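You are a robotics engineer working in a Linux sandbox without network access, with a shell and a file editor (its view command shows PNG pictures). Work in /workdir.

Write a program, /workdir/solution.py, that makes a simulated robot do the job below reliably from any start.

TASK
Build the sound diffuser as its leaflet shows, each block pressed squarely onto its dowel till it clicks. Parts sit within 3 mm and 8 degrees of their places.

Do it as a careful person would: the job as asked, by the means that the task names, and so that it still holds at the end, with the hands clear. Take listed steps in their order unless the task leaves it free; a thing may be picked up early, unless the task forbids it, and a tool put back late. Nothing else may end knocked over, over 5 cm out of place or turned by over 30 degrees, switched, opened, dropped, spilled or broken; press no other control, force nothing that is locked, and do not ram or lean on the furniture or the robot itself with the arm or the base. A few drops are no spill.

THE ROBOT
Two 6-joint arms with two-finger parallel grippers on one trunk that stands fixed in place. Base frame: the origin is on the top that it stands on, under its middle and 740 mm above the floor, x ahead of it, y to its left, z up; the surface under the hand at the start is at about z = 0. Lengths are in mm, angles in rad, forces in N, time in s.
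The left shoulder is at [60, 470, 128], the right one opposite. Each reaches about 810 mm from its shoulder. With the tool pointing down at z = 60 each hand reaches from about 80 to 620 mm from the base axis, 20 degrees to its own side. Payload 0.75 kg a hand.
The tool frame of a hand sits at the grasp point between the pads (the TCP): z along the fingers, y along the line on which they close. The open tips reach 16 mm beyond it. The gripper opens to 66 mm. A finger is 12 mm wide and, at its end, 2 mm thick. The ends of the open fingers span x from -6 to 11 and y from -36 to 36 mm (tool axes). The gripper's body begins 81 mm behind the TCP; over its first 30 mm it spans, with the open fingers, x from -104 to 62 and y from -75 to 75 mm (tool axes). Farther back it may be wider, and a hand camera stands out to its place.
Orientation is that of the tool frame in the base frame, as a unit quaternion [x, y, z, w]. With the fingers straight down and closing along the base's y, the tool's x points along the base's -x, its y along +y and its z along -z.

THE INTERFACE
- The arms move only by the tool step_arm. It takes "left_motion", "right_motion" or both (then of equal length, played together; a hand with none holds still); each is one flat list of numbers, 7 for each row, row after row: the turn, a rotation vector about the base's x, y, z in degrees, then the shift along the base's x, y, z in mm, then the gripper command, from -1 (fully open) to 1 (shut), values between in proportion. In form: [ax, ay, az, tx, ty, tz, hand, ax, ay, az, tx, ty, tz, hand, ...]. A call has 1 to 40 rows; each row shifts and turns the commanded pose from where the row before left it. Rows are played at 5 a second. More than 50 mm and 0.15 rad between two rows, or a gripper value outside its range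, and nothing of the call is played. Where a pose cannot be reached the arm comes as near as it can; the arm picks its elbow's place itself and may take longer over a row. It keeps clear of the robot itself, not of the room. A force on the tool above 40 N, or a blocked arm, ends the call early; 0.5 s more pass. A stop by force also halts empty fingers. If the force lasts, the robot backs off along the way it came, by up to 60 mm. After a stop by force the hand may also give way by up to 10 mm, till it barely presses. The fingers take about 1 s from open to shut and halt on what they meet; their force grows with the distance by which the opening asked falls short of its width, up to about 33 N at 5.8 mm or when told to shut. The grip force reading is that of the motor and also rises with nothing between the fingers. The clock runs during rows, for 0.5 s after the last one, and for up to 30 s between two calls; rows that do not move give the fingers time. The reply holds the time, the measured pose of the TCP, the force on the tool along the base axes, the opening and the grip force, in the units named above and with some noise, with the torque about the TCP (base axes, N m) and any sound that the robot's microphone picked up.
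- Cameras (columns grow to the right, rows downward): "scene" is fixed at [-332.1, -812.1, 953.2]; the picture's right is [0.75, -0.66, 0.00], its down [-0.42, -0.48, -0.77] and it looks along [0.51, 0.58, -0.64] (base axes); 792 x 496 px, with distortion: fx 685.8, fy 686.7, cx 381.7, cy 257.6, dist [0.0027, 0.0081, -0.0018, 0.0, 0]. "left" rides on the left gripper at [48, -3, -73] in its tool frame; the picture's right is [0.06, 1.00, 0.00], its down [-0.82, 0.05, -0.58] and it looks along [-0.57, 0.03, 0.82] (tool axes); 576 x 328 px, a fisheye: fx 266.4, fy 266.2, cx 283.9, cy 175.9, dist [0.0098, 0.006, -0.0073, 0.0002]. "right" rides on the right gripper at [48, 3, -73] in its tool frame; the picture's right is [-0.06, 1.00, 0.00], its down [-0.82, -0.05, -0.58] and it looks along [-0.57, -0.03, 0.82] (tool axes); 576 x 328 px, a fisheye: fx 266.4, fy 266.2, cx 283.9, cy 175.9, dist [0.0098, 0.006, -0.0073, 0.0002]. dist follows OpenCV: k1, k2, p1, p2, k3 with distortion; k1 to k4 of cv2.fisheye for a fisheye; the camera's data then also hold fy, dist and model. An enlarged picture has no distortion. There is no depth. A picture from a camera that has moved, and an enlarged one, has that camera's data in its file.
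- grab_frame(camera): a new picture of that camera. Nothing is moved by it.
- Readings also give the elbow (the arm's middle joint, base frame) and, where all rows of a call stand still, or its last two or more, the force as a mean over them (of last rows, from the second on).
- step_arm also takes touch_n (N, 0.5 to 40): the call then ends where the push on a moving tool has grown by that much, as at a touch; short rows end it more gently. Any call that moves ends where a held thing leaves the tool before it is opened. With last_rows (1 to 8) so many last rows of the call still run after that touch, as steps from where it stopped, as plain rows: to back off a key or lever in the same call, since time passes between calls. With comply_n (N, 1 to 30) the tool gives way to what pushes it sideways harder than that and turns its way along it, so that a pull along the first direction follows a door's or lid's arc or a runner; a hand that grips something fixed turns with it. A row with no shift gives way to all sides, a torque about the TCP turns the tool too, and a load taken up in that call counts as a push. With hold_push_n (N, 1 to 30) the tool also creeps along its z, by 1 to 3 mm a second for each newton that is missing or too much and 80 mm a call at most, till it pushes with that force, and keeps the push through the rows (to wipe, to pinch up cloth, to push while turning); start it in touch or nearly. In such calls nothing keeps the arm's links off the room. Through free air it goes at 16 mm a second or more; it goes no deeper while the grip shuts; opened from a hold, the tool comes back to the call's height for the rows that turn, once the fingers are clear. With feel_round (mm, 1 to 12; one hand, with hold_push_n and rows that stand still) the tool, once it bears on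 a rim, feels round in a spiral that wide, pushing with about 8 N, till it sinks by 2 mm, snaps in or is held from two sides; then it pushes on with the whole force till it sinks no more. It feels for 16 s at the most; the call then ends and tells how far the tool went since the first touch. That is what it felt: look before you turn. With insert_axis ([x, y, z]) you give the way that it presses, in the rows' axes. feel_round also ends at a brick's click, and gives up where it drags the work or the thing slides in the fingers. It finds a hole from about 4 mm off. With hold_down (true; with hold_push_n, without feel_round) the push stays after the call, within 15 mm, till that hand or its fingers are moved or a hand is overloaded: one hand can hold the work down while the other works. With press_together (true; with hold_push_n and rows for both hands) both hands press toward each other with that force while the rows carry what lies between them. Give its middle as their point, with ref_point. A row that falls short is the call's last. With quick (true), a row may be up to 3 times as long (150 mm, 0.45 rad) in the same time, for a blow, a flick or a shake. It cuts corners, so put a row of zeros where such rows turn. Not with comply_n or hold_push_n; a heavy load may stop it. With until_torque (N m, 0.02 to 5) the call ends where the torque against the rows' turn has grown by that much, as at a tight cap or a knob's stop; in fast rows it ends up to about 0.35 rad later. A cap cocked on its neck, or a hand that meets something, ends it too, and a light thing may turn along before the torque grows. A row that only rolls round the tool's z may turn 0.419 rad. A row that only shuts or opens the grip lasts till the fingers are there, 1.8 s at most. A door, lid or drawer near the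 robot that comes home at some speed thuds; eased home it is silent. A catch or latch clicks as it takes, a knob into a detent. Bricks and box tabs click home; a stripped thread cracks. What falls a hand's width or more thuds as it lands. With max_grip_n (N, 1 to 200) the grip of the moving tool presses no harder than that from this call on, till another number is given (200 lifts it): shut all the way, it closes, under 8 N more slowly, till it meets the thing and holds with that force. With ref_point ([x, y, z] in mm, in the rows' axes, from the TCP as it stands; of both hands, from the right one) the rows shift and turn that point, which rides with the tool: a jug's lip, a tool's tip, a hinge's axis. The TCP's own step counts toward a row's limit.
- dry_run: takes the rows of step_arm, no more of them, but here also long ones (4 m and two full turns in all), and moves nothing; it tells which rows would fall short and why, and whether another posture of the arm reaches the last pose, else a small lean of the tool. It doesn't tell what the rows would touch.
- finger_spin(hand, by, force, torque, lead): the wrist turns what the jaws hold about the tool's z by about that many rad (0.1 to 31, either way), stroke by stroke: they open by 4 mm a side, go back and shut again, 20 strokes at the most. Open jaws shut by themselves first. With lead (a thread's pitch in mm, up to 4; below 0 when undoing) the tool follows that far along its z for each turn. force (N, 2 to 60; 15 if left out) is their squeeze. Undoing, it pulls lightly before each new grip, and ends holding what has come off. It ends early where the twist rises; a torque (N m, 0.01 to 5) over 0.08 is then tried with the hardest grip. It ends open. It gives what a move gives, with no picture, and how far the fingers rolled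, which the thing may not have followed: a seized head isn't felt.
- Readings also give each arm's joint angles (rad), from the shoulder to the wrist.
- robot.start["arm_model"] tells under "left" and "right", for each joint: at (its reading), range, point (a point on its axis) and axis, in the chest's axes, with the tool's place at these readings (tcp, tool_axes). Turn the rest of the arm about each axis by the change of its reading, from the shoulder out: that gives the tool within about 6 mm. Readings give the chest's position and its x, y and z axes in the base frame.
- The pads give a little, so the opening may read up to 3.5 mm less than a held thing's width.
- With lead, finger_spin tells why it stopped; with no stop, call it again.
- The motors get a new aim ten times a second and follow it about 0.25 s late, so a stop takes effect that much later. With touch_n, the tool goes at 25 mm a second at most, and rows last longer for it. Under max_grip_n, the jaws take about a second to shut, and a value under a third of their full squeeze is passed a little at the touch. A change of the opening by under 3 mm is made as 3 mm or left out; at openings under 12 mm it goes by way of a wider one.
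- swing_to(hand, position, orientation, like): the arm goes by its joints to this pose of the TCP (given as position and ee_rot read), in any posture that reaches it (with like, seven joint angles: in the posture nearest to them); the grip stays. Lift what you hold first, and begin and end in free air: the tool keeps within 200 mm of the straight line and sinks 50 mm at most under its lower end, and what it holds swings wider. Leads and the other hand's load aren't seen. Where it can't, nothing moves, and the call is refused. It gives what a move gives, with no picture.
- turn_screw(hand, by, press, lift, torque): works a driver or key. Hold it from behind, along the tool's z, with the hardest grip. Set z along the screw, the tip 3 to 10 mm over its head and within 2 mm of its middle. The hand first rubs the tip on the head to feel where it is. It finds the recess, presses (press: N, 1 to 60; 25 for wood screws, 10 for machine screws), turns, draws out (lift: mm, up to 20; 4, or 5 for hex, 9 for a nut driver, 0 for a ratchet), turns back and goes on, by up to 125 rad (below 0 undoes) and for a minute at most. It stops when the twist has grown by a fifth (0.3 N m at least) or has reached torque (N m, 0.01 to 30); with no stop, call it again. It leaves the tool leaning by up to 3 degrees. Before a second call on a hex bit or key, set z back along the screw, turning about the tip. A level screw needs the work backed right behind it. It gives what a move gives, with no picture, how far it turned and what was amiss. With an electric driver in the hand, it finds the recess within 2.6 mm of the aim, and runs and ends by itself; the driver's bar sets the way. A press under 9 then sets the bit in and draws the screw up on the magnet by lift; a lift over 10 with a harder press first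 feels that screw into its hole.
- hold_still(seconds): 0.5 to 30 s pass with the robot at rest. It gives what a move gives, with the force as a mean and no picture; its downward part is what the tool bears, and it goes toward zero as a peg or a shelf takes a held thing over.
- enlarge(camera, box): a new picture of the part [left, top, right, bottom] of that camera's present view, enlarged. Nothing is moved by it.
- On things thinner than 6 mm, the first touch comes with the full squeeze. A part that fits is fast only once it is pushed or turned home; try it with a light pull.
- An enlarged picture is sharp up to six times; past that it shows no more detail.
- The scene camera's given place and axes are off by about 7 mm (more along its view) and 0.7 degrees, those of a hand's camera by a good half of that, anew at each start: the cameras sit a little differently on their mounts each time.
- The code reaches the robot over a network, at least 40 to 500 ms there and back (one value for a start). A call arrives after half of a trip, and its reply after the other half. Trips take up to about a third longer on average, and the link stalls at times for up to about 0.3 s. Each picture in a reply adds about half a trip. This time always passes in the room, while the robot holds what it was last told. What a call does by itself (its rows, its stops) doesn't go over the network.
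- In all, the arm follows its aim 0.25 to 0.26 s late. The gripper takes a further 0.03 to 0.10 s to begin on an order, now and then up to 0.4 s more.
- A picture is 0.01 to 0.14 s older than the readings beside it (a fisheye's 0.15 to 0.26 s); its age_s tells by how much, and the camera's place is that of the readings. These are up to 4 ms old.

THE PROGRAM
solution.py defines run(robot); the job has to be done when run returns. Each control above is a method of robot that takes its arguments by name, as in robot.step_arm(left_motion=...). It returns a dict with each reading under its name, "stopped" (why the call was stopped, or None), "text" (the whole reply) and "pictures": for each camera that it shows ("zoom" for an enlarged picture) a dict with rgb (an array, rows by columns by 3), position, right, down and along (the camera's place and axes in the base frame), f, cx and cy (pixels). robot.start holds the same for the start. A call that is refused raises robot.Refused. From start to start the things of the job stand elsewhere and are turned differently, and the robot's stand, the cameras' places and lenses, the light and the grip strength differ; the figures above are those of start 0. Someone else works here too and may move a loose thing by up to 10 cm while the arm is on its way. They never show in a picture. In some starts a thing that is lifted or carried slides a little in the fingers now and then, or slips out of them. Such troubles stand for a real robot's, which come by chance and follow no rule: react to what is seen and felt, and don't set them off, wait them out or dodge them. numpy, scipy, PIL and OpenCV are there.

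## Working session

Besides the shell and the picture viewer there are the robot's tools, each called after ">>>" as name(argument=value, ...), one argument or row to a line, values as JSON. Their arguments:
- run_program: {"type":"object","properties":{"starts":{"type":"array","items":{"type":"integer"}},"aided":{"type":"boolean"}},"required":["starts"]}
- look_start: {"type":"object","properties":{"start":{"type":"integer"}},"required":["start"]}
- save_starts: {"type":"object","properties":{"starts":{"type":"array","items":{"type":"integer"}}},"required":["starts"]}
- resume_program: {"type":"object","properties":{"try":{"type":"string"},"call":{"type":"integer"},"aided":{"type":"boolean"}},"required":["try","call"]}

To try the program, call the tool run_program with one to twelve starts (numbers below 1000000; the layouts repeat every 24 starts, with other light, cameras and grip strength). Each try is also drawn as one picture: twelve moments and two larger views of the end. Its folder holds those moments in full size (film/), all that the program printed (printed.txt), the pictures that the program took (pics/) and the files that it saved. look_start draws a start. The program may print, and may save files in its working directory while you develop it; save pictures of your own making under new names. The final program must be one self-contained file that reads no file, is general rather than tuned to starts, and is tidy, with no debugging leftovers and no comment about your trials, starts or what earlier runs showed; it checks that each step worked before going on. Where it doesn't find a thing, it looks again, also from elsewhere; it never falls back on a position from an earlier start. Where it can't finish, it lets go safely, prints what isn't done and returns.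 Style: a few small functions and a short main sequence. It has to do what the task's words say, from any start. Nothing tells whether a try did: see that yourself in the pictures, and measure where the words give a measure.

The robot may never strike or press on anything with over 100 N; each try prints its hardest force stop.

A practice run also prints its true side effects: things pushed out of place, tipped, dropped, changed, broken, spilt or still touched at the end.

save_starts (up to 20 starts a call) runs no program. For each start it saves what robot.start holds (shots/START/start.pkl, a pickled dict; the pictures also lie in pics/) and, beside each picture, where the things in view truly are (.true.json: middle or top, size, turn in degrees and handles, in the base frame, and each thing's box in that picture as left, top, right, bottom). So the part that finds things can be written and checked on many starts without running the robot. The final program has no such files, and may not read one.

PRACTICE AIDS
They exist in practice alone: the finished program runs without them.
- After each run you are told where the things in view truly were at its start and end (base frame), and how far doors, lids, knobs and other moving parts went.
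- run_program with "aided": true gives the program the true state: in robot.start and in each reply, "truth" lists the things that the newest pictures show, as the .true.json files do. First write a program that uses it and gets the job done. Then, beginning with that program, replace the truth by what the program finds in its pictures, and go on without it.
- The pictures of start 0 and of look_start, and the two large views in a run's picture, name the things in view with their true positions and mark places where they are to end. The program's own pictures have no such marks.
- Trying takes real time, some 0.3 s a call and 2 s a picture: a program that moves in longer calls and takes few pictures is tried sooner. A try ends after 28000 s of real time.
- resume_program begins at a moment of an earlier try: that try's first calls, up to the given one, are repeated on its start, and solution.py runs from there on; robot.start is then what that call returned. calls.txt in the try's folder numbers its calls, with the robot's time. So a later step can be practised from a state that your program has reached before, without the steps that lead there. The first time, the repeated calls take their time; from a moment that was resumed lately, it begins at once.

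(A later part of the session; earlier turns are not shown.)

View /tmp/a.png

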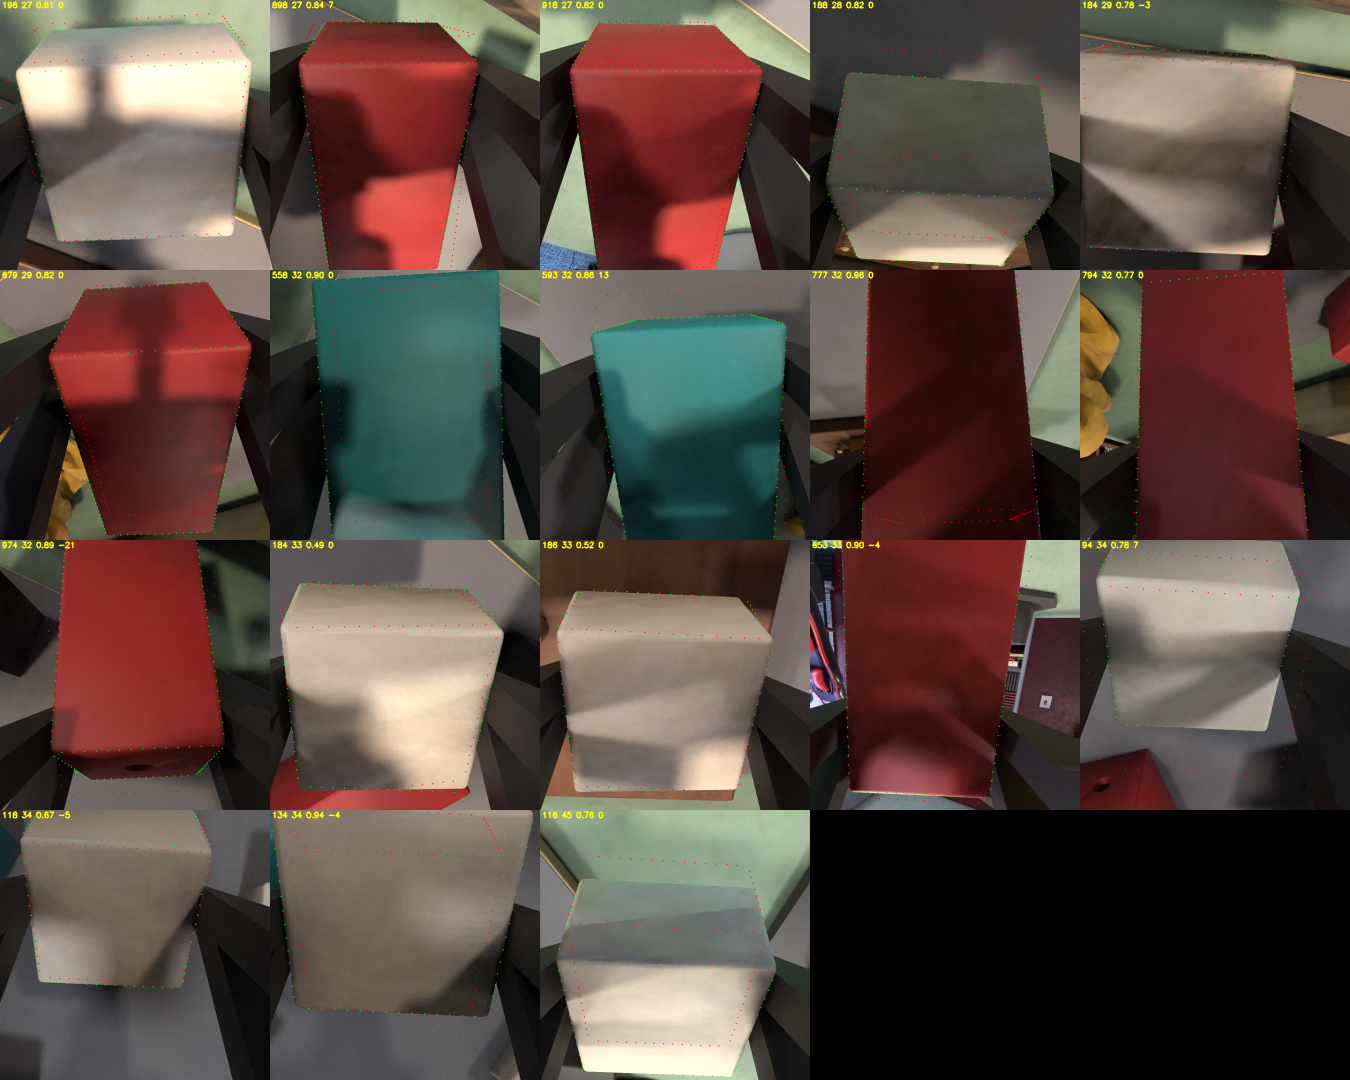

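```bash
cd /workdir && ls && wc -l src/*.py && cat build.sh
```

```text
__pycache__
build.sh
cal1.py
cal2.py
cal3.py
cal4.py
cal5.py
dev.py
draw.py
ed.py
ev.py
exp.py
geo.py
harvest.py
k1.py
k2.py
k3.py
k4.py
kin.py
lay.py
layouts.pkl
p1.py
p10.py
p11.py
p12.py
p13.py
p14.py
p15.py
p16.py
p17.py
p18.py
p19.py
p2.py
p3.py
p4.py
p5.py
p6.py
p7.py
p8.py
p9.py
pics
plot.py
q1.py
q2.py
q3.py
q4.py
q5.py
q6.py
q7.py
q8.py
q9.py
resume.txt
runs
shots
show.py
sol.py
sol017.py
solution.py
src
src_016
src_017
st.py
start0
t1.py
t2.py
t3.py
tab.py
true_views.pkl
v1.py
v2.py
v3.py
wrapper.py
  121 src/a_geo.py
  161 src/b_arm.py
  165 src/c_view.py
  109 src/d_panel.py
  175 src/e_blocks.py
  150 src/f_world.py
  184 src/g_survey.py
  151 src/h_plan.py
  291 src/i_work.py
 1507 total
#!/bin/bash
cat src/[a-z]_*.py > sol.py
```

```bash
cd /workdir && cat src/a_geo.py src/b_arm.py src/c_view.py
```

```text
"""Builds the sound diffuser: fifteen blocks pressed onto the dowels of a panel."""
import itertools
from contextlib import contextmanager, suppress
from dataclasses import dataclass
from functools import cached_property

import cv2
import numpy as np
from scipy.ndimage import gaussian_filter1d, maximum_filter
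from scipy.optimize import least_squares
from scipy.sparse.csgraph import dijkstra
from scipy.spatial.transform import Rotation

# The leaflet: its view from above, with the FRONT label below the last row, and its steps.
PLAN = ["red yellow black white teal", "white black teal red yellow", "teal white yellow black red"]
LENGTH = {"white": 30.0, "yellow": 50.0, "teal": 70.0, "red": 90.0, "black": 110.0}
SIDE, PITCH = 44.0, 46.0

# The panel's frame lies on the tip of its middle dowel, with y toward the back.
DOWELS = np.array([[(i - 2) * PITCH, (1 - j) * PITCH, 0.0] for j in range(3) for i in range(5)])
COLOURS = " ".join(PLAN).split()
DOWEL_HEIGHT, MAT = 13.5, 9.0
X, Y, Z = np.eye(3)
DEG = np.pi / 180


class Trouble(Exception):
    """A step did not work."""


# ---------------------------------------------------------------- geometry

def rot(vector):
    return Rotation.from_rotvec(np.array(vector, float)).as_matrix()


def rotvec(matrix):
    return Rotation.from_matrix(matrix).as_rotvec()


def frame(turn=np.eye(3), place=(0, 0, 0)):
    turn, place = np.asarray(turn, float), np.asarray(place, float)
    pose = np.zeros(np.broadcast_shapes(turn.shape[:-2], place.shape[:-1]) + (4, 4))
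    pose[..., :3, :3], pose[..., :3, 3], pose[..., 3, 3] = turn, place, 1
    return pose


def shift(by):
    return frame(place=by)


def apply(pose, points):
    return np.asarray(points, float) @ pose[:3, :3].T + pose[:3, 3]


def nudge(pose, step):
    """The pose turned about its own origin by step[:3] and shifted by step[3:]."""
    return frame(rot(step[:3]) @ pose[:3, :3], pose[:3, 3] + step[3:])


def between(a, b):
    """The step with which nudge takes pose a to pose b."""
    return np.r_[rotvec(b[:3, :3] @ a[:3, :3].T), b[:3, 3] - a[:3, 3]]


def angle_about(axis, u, v):
    return np.arctan2(np.cross(u, v) @ axis, np.sum(u * v, -1) - (u @ axis) * (v @ axis))


inv, norm = np.linalg.inv, np.linalg.norm


def box(low, high):
    """A box is the map of the cube [-1, 1]^3 onto it, so that poses apply to it by @."""
    low, high = np.array(low, float), np.array(high, float)
    return frame(np.diag(np.abs(high - low) / 2), (low + high) / 2)


def gaps(first, second):
    """The distance (negative: overlap) along the best parting axis, for each pair of boxes."""
    a, b = first[..., :, None, :3, :], second[:, :3, :]
    ua, ub = (np.swapaxes(m[..., :3] / norm(m[..., :3], axis=-2, keepdims=True), -1, -2) for m in (a, b))
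    ua, ub = np.broadcast_arrays(ua, ub)
    crossed = np.cross(ua[..., :, None, :], ub[..., None, :, :]).reshape(ua.shape[:-2] + (9, 3))
    axes = np.concatenate([ua, ub, crossed], -2)
    size = norm(axes, axis=-1)
    gap = (np.abs(axes @ (a[..., 3:] - b[..., 3:]))[..., 0]
           - np.abs(axes @ a[..., :3]).sum(-1) - np.abs(axes @ b[..., :3]).sum(-1))
    return np.where(size > 1e-3, gap / np.maximum(size, 1e-3), -np.inf).max(-1)


def hidden(eye, points, boxes):
    """Which of the points lie in or behind one of the boxes, seen from the eye."""
    result = np.zeros(len(points), bool)
    for back in inv(np.reshape(boxes, (-1, 4, 4))):
        start = apply(back, eye)
        ray = apply(back, points) - start + 1e-12
        low, high = (-1 - start) / ray, (1 - start) / ray
        enter, leave = np.minimum(low, high).max(1), np.maximum(low, high).min(1)
        result |= (enter < leave) & (enter < 1) & (leave > 0)
    return result


# Slices of a finger: z from, z to, x from, x to, thickness.
FINGER = [(16.5, 11, -5, 10, 4), (11, 5, -7, 11, 6), (5, -5, -11, 14, 10), (-5, -20, -17, 17, 14),
          (-20, -38, -25, 22, 18), (-38, -72, -30, 28, 20)]
HAND = [box((-22, -77, -101), (28, 77, -70)), box((20, -11, -96), (63, 11, -76)),
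        box((-118, -27, -138), (-66, 27, -83)), box((-70, -20, -132), (-20, 20, -100)),
        box((-36, -26, -138), (25, 26, -80)), box((-36, -36, -228), (36, 36, -130))]


def gripper(opening):
    """The boxes of a hand in its tool frame, the fingers first."""
    return np.array([box((x0, s * opening / 2, z0), (x1, s * (opening / 2 + thick), z1))
                     for z0, z1, x0, x1, thick in FINGER for s in (-1, 1)] + HAND)


def upright(yaw, pitch=0.0, roll=0.0):
    """The tool pointing down, turned about the vertical, then about its own y and x."""
    return rot(Z * yaw) @ np.diag([-1.0, 1, -1]) @ rot(Y * pitch) @ rot(X * roll)


# ---------------------------------------------------------------- arms

JOINTS = [0, 1, 3, 4, 5, 6]
PLAY = np.array([4.8, 10.5, 3.5, 1.3, 2.5, 2.5]) * 1e-3     # half the dead band of each joint, rad
SAG = np.array([0, 0.055, 0.01, 0.17, 0.17, 0]) * 1e-3      # rad for each mm of the hand's lever
STIFFNESS = np.array([60, 265, 227, 12, 40, 12]) * 1e3      # N mm for each rad
STILL = [0.0] * 6


class Arm:
    """One arm. Poses and joint angles are true ones; `error` tells how the readings differ."""

    def __init__(self, robot, side):
        self.robot, self.side = robot, side
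        self.sign = 1 if side == "left" else -1
        model, chest = robot.start["arm_model"][side], np.array(robot.start["chest position"], float)
        self.at, self.range = np.array(model["at"])[JOINTS], np.array(model["range"])[JOINTS]
        self.point, axis = np.array(model["point"])[JOINTS] + chest, np.array(model["axis"])[JOINTS]
        self.axis = axis / norm(axis, axis=1, keepdims=True)
        self.tool = frame(rot(rotvec(np.array(model["tool_axes"]).T)), np.array(model["tcp"]) + chest)
        self.error = np.zeros(18)       # joint offsets, then steps of the arm's foot and of its camera
        self.lag = np.zeros(6)          # where each joint stands in its dead band, -1 to 1
        self.strain = np.zeros(6)       # how far each joint is commanded beyond its place, to press
        self.grip = -1.0
        self.held = self.grasp = None   # the block in the fingers and its pose in the tool's frame
        self.clicked = False
        self.read(robot.start)
        self.mount = inv(self.nominal(self.motors)) @ camera_pose(robot.start["pictures"][side])

    def links(self, q):
        """For rows of joint angles, the motion of each link from the model's posture."""
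        q = np.atleast_2d(q)
        turns = rot((self.axis * (q - self.at)[..., None]).reshape(-1, 3)).reshape(len(q), 6, 3, 3)
        steps = frame(turns, self.point - np.einsum("njab,jb->nja", turns, self.point))
        return np.stack(list(itertools.accumulate(steps.swapaxes(0, 1), np.matmul)), 1)

    def nominal(self, q):
        return (self.links(q)[:, 5] @ self.tool).reshape(np.shape(q)[:-1] + (4, 4))

    @property
    def foot(self):
        return nudge(shift(self.point[0]), self.error[6:12]) @ shift(-self.point[0])

    def forward(self, q):
        return self.foot @ self.nominal(q)

    def jacobian(self, q, tool_point=(0, 0, 0)):
        links = self.links(q)[0]
        axes = np.einsum("jab,jb->ja", links[:, :3, :3], self.axis)
        points = np.einsum("jab,jb->ja", links[:, :3, :3], self.point) + links[:, :3, 3]
        return np.c_[axes, np.cross(axes, apply(links[5] @ self.tool, tool_point) - points)].T

    def solve(self, poses):
        """The joint angles for tool poses, and by how much they keep off limits and singularities."""
        motion = inv(self.foot) @ np.reshape(poses, (-1, 4, 4)) @ inv(self.tool)
        a, (shoulder, elbow, wrist) = self.axis, self.point[[1, 2, 4]]
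        aim = motion[:, :3, :3] @ wrist + motion[:, :3, 3] - shoulder
        upper, fore = elbow - shoulder, wrist - elbow
        bend = np.arccos(np.clip((np.sum(aim ** 2, 1) - upper @ upper - fore @ fore)
                                 / (2 * norm(upper) * norm(fore)), -1, 1))
        d = np.zeros((len(aim), 6))
        about = lambda j: rot(a[j] * d[:, j:j + 1])
        d[:, 0] = angle_about(a[0], wrist - shoulder, aim)
        d[:, 2] = bend - angle_about(a[2], upper, fore)
        d[:, 1] = angle_about(a[1], upper + about(2) @ fore, np.einsum("nab,na->nb", about(0), aim))
        rest = (about(0) @ about(1) @ about(2)).swapaxes(1, 2) @ motion[:, :3, :3]
        flex = np.arccos(np.clip(rest @ a[5] @ a[3], -1, 1))
        d[:, 4] = flex - np.arccos(a[3] @ a[5])
        d[:, 3] = angle_about(a[3], about(4) @ a[5], rest @ a[5])
        d[:, 5] = angle_about(a[5], a[4], (about(3) @ about(4)).swapaxes(1, 2) @ rest @ a[4])
        q = (self.at + d + np.pi) % (2 * np.pi) - np.pi
        spare = np.c_[q - self.range[:, 0] - 0.1, self.range[:, 1] - q - 0.1, bend - 0.25, flex - 0.3,
                      2.0 - np.abs(q[:, 3])].min(1)
        return (q, spare) if np.ndim(poses) > 2 else (q[0], spare[0])

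    def read(self, reply):
        """Takes the joint angles from a reply, sharpened by its finer reading of the tool's place."""
        side = self.side
        q = np.array(reply[side + "_joint angles"])[JOINTS]
        told = frame(Rotation.from_quat(reply[side + "_ee_rot"]).as_matrix(), reply[side + "_position"])
        weight = np.repeat([1, 0.006], 3)
        self.motors = q + np.linalg.lstsq(np.r_[self.jacobian(q) * weight[:, None], np.eye(6)],
                                          np.r_[between(self.nominal(q), told) * weight, np.zeros(6)], rcond=None)[0]
        self.opening = reply[side + "_finger_gap"]
        self.clicked |= any(word in str(reply.get("heard")) for word in ("snap", "click"))
        self.reply = reply

    @property
    def q(self):
        return self.motors + self.error[:6]

    @property
    def pose(self):
        return self.forward(self.q)

    @property
    def askew(self):
        """Whether the shut fingers stay wider than a block that lies flat on the pads."""
        return self.opening > SIDE - 0.4

    def aim(self, q, lag):
        """The pose to command so that the arm, with its sag and friction, comes to rest at q."""
        lever = -self.jacobian(q, (0, 0, -130))[5]
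        return self.nominal(q - self.error[:6] - SAG * lever + PLAY * lag + self.strain)

    def follow(self, path):
        """Plays one row for each posture of the path, then one that stands still."""
        rows, q, last = [], self.q, self.aim(self.q, self.lag)
        for step in path:
            self.lag = np.where(np.abs(step - q) > 4e-4, np.sign(step - q), self.lag)
            q, pose = step, self.aim(step, self.lag)
            row, last = between(last, pose), pose
            parts = int(max(norm(row[:3]) / 0.148, norm(row[3:]) / 49)) + 1
            rows += [[*row[:3] / DEG / parts, *row[3:] / parts]] * parts
        self.play(rows + [STILL])

    def press(self, force, point, count=3):
        """Changes the force with which a point of the tool bears on what it touches."""
        strain = self.jacobian(self.q, point)[3:].T @ force / STIFFNESS
        poses = []
        for self.strain in np.linspace(self.strain, strain, count + 1):
            poses.append(self.aim(self.q, self.lag))
        self.play([between(a, b) / np.repeat([DEG, 1], 3) for a, b in zip(poses, poses[1:])] + [STILL] * 2)

    def play(self, rows):
        for first in range(0, len(rows), 40):
            motion = [float(v) for row in rows[first:first + 40] for v in (*row, self.grip)]
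            self.read(self.robot.step_arm(**{self.side + "_motion": motion}))
            if self.reply["stopped"]:
                self.strain = np.zeros(6)
                raise Trouble("the %s arm %s" % (self.side, self.reply["stopped"]))

    def swing_path(self, start, end, pace=40.0):
        """Postures along the straight way in joint space, easing in and out."""
        poses = self.forward(np.linspace(start, end, 13))
        steps = np.array([between(a, b) for a, b in zip(poses, poses[1:])])
        count = int(12 * 1.2 * max(norm(steps[:, 3:], axis=1).max() / pace, norm(steps[:, :3], axis=1).max() / 0.14)) + 1
        t = np.arange(1, count + 1)[:, None] / count
        return start + (end - start) * (t - 0.06 * np.sin(2 * np.pi * t))

    def line(self, end, pace=12.0):
        """Takes the tool straight to the pose."""
        step = between(self.pose, end)
        count = int(max(norm(step[3:]) / pace, norm(step[:3]) / 0.08)) + 1
        q, spare = self.solve(np.array([nudge(self.pose, step * i / count) for i in range(1, count + 1)]))
        if spare.min() < -0.09:
            raise Trouble("the %s arm cannot reach that far" % self.side)
        self.follow(q)

    def creep(self, pose, point):
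        """A small step to the pose. The big joints do not turn back for a trifle; the wrist makes up for it."""
        move = self.solve(pose)[0] - self.q
        stay = (move * self.lag < 0) & (np.abs(move) < 3e-3) & (np.arange(6) < 3)
        jacobian = self.jacobian(self.q, point) * np.repeat([80, 1], 3)[:, None]
        move[~stay] = np.linalg.lstsq(jacobian[:, ~stay], jacobian @ move, rcond=None)[0]
        self.follow([self.q + move * ~stay])

    def fingers(self, opening):
        self.grip = float(np.clip(1 - opening / 33, -1, 1))
        self.play([STILL] * 3)

# ---------------------------------------------------------------- pictures

def camera_pose(picture):
    return frame(rot(rotvec(np.array([picture["right"], picture["down"], picture["along"]]).T)), picture["position"])


class View:
    """An enlarged, and so undistorted, picture with the true pose of its camera."""

    def __init__(self, picture, arm):
        self.arm, self.f, self.centre = arm, picture["f"], np.array([picture["cx"], picture["cy"]])
        self.rgb = cv2.GaussianBlur(np.asarray(picture["rgb"], np.float32), (0, 0), 0.7)
        self.size = np.array(self.rgb.shape[1::-1])
        self.level = cv2.GaussianBlur(cv2.resize(self.rgb, None, None, 0.25, 0.25, cv2.INTER_AREA), (0, 0), 1.5) + 12
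        self.motors, self.opening = arm.motors, arm.opening
        self.mount = inv(arm.nominal(arm.motors)) @ camera_pose(picture)
        self.update()

    def update(self):
        """Applies the arm's present calibration."""
        self.tool = self.arm.forward(self.motors + self.arm.error[:6])
        self.pose = self.tool @ nudge(self.mount, self.arm.error[12:])
        self.hand = self.tool @ gripper(self.opening)[:2 * len(FINGER) + 1]
        self.hand[:, :3, :3] *= 1 + 1.5 / norm(self.hand[:, :3, :3], axis=1, keepdims=True)

    @cached_property
    def free(self):
        """1 for the pixels that the hand does not cover."""
        rays = plane((0, 0), self.size, self.f, 4.0) - (*self.centre - 1.5, 0)
        covered = hidden(self.eye, apply(self.pose, rays.reshape(-1, 3) * 5), self.hand).reshape(rays.shape[:2])
        return cv2.erode(np.float32(~covered), np.ones((3, 3)), borderValue=0)

    @property
    def eye(self):
        return self.pose[:3, 3]

    def pixels(self, points, pose=None):
        local = apply(inv(self.pose if pose is None else pose), points)
        return self.f * local[..., :2] / np.maximum(local[..., 2:], 1) + self.centre

    def sees(self, points, boxes=(), margin=3):
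        pixels = self.pixels(points)
        inside = np.all((pixels > margin) & (pixels < self.size - 1 - margin), -1)
        inside[inside] = ~hidden(self.eye, points[inside], [*self.hand, *boxes])
        return inside

    def sample(self, image, pixels):
        flat = np.float32((pixels + 0.5) * len(image) / self.size[1] - 0.5).reshape(-1, pixels.shape[-2], 2)
        values = cv2.remap(image, flat, None, cv2.INTER_LINEAR, borderMode=cv2.BORDER_REPLICATE)
        return values.reshape(pixels.shape[:-1] + image.shape[2:])

    def colours(self, points):
        """The logarithms of red, green and blue where the points show."""
        return np.log(self.sample(self.rgb, self.pixels(points)) + 12)


def look(arm, points=None, pad=12):
    """An enlarged picture by the hand's camera of the part of its view in which the points lie."""
    lens = arm.robot.start["pictures"][arm.side]
    size = np.array(lens["rgb"].shape[1::-1])
    low, high = size * (0.22, 0), size * (0.78, 0.62)
    if points is not None:
        local = apply(inv(arm.pose @ arm.mount), np.reshape(points, (-1, 3)))
        across = norm(local[:, :2], axis=1, keepdims=True) + 1e-9
        pixels = lens["f"] * local[:, :2] / across * np.arctan2(across, local[:, 2:]) + (lens["cx"], lens["cy"])
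        low = np.clip(pixels.min(0) - pad, size * (0.12, 0), size * (0.88, 1) - 50)
        high = np.clip(pixels.max(0) + pad, low + 50, size * (0.88, 1))
    reply = arm.robot.enlarge(camera=arm.side, box=[int(v) for v in (*low, *high)])
    return View(reply["pictures"]["zoom"], arm)


CORNERS = np.array(list(itertools.product((-1.0, 1.0), repeat=3)))


def outline(view, shape, others=(), step=3.0):
    """Points on the edges of a box that the view shows, and the direction of the edge at each."""
    eye, points, along = apply(inv(shape), view.eye), [], []
    for k in range(3):
        i, j = (k + 1) % 3, (k + 2) % 3
        length = norm(shape[:3, k])
        for si, sj in itertools.product((-1, 1), repeat=2):
            if eye[i] * si > 1.05 or eye[j] * sj > 1.05:
                edge = np.zeros((max(int(2 * length / step), 2), 3))
                edge[:, k] = np.linspace(-1, 1, len(edge)) * max(1 - 3 / length, 0.3)
                edge[:, i], edge[:, j] = si, sj
                points.append(apply(shape, edge))
                along.append(np.tile(shape[:3, k] / length, (len(edge), 1)))
    points, along = np.concatenate(points), np.concatenate(along)
    toward = view.eye - points
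    seen = view.sees(points + 1.5 * toward / norm(toward, axis=1, keepdims=True), others)
    return points[seen], along[seen]


class Edges:
    """How strong an edge the pictures show at each offset across points of a model's edges.

    Steps of the model are given in the axes of the frame `pivot`, and turn about its origin."""

    def __init__(self, sightings, pivot, reach):
        self.offsets = np.arange(-reach, reach + 0.01, 0.25)        # mm at the point's distance
        strength, slopes = [np.zeros((0, len(self.offsets)))], [np.zeros((0, 6))]
        for view, points, along in sightings:
            if len(points):
                ray = points - view.eye
                normal = np.cross(along, ray)
                normal /= norm(normal, axis=1, keepdims=True) + 1e-9
                strength.append(self.profiles(view, points, along, normal))
                slopes.append(np.c_[np.cross(points - pivot[:3, 3], normal) @ pivot[:3, :3], normal @ pivot[:3, :3]])
        self.strength, self.slopes = np.concatenate(strength), np.concatenate(slopes)

    def profiles(self, view, points, along, normal):
        places = points[:, None] + normal[:, None] * self.offsets[:, None]
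        pixels = view.pixels(places)
        across = view.pixels(points + normal * 0.5) - view.pixels(points - normal * 0.5)
        across = across[:, None] / (norm(across, axis=1)[:, None, None] + 1e-9)
        lengthwise = (view.pixels(points + along * 0.5) - view.pixels(points - along * 0.5))[:, None]
        change = sum(side * view.sample(view.rgb, pixels + side * across + t * lengthwise)
                     for side in (-1, 1) for t in (-1.2, 0, 1.2)) / 3 / view.sample(view.level, pixels)
        grey = change.mean(-1, keepdims=True)
        size = np.sqrt(grey[..., 0] ** 2 + 2 * np.mean((change - grey) ** 2, -1))
        return size / (size + 0.12)

    def score(self, steps):
        """For each step, how strong the edges are on which it puts the points."""
        every, total = len(self.slopes) // 400 + 1, np.zeros(len(steps))
        steps = np.asfortranarray(steps * 4, np.float32)
        for strength, slope in zip(gaussian_filter1d(self.strength[::every], 2, mode="nearest"), self.slopes[::every]):
            total += strength.take((steps @ np.float32(slope) + len(strength) / 2).astype(int), mode="clip")
        return total

    def refine(self, step, spread, start=np.zeros(6)):
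        """Weighted least squares on the nearest strong edges; `spread` is the prior about `start`."""
        for width in (1.2, 0.8, 0.8, 0.6, 0.6, 0.6):
            near = np.exp(-0.5 * ((self.offsets - (self.slopes @ step)[:, None]) / width) ** 2)
            pull = self.strength ** 4 * near
            peak = pull.argmax(1)
            close = self.strength ** 4 * np.exp(-0.5 * ((self.offsets - self.offsets[peak, None]) / 0.7) ** 2)
            found = close @ self.offsets / (close.sum(1) + 1e-12)
            weight = np.minimum(self.strength[np.arange(len(peak)), peak] / 0.4, 1) ** 2
            weight = weight / (1 + ((found - self.slopes @ step) / (0.6 * width)) ** 2) ** 2
            normal = self.slopes.T @ (self.slopes * weight[:, None]) + np.diag(1 / spread ** 2)
            step = np.linalg.solve(normal, self.slopes.T @ (weight * found) + start / spread ** 2)
        return step, weight


def steps_over(**ranges):
    """All combinations of the given turns (rx, ry, rz) and shifts (x, y, z), as steps for nudge."""
    return np.array(list(itertools.product(*(ranges.get(name, [0.0]) for name in ("rx", "ry", "rz", "x", "y", "z")))))


def fit_edges(sight, pose, axes, search, spread, reach):
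    """Moves a model onto the edges in the pictures. `sight(pose)` lists (view, points, directions).

    Returns the pose and the share of the model's edge points that lie on an edge."""
    for first in (True, False):
        pivot = frame(axes, pose[:3, 3])
        edges = Edges(sight(pose), pivot, reach if first else 2.5)
        if len(edges.slopes) < 12:
            return pose, 0.0
        step = search[edges.score(search).argmax()] if first else np.zeros(6)
        step, weight = edges.refine(step, np.array(spread), step if first else np.zeros(6))
        pose = pivot @ nudge(np.eye(4), step) @ inv(pivot) @ pose
    return pose, float(weight.mean())
```

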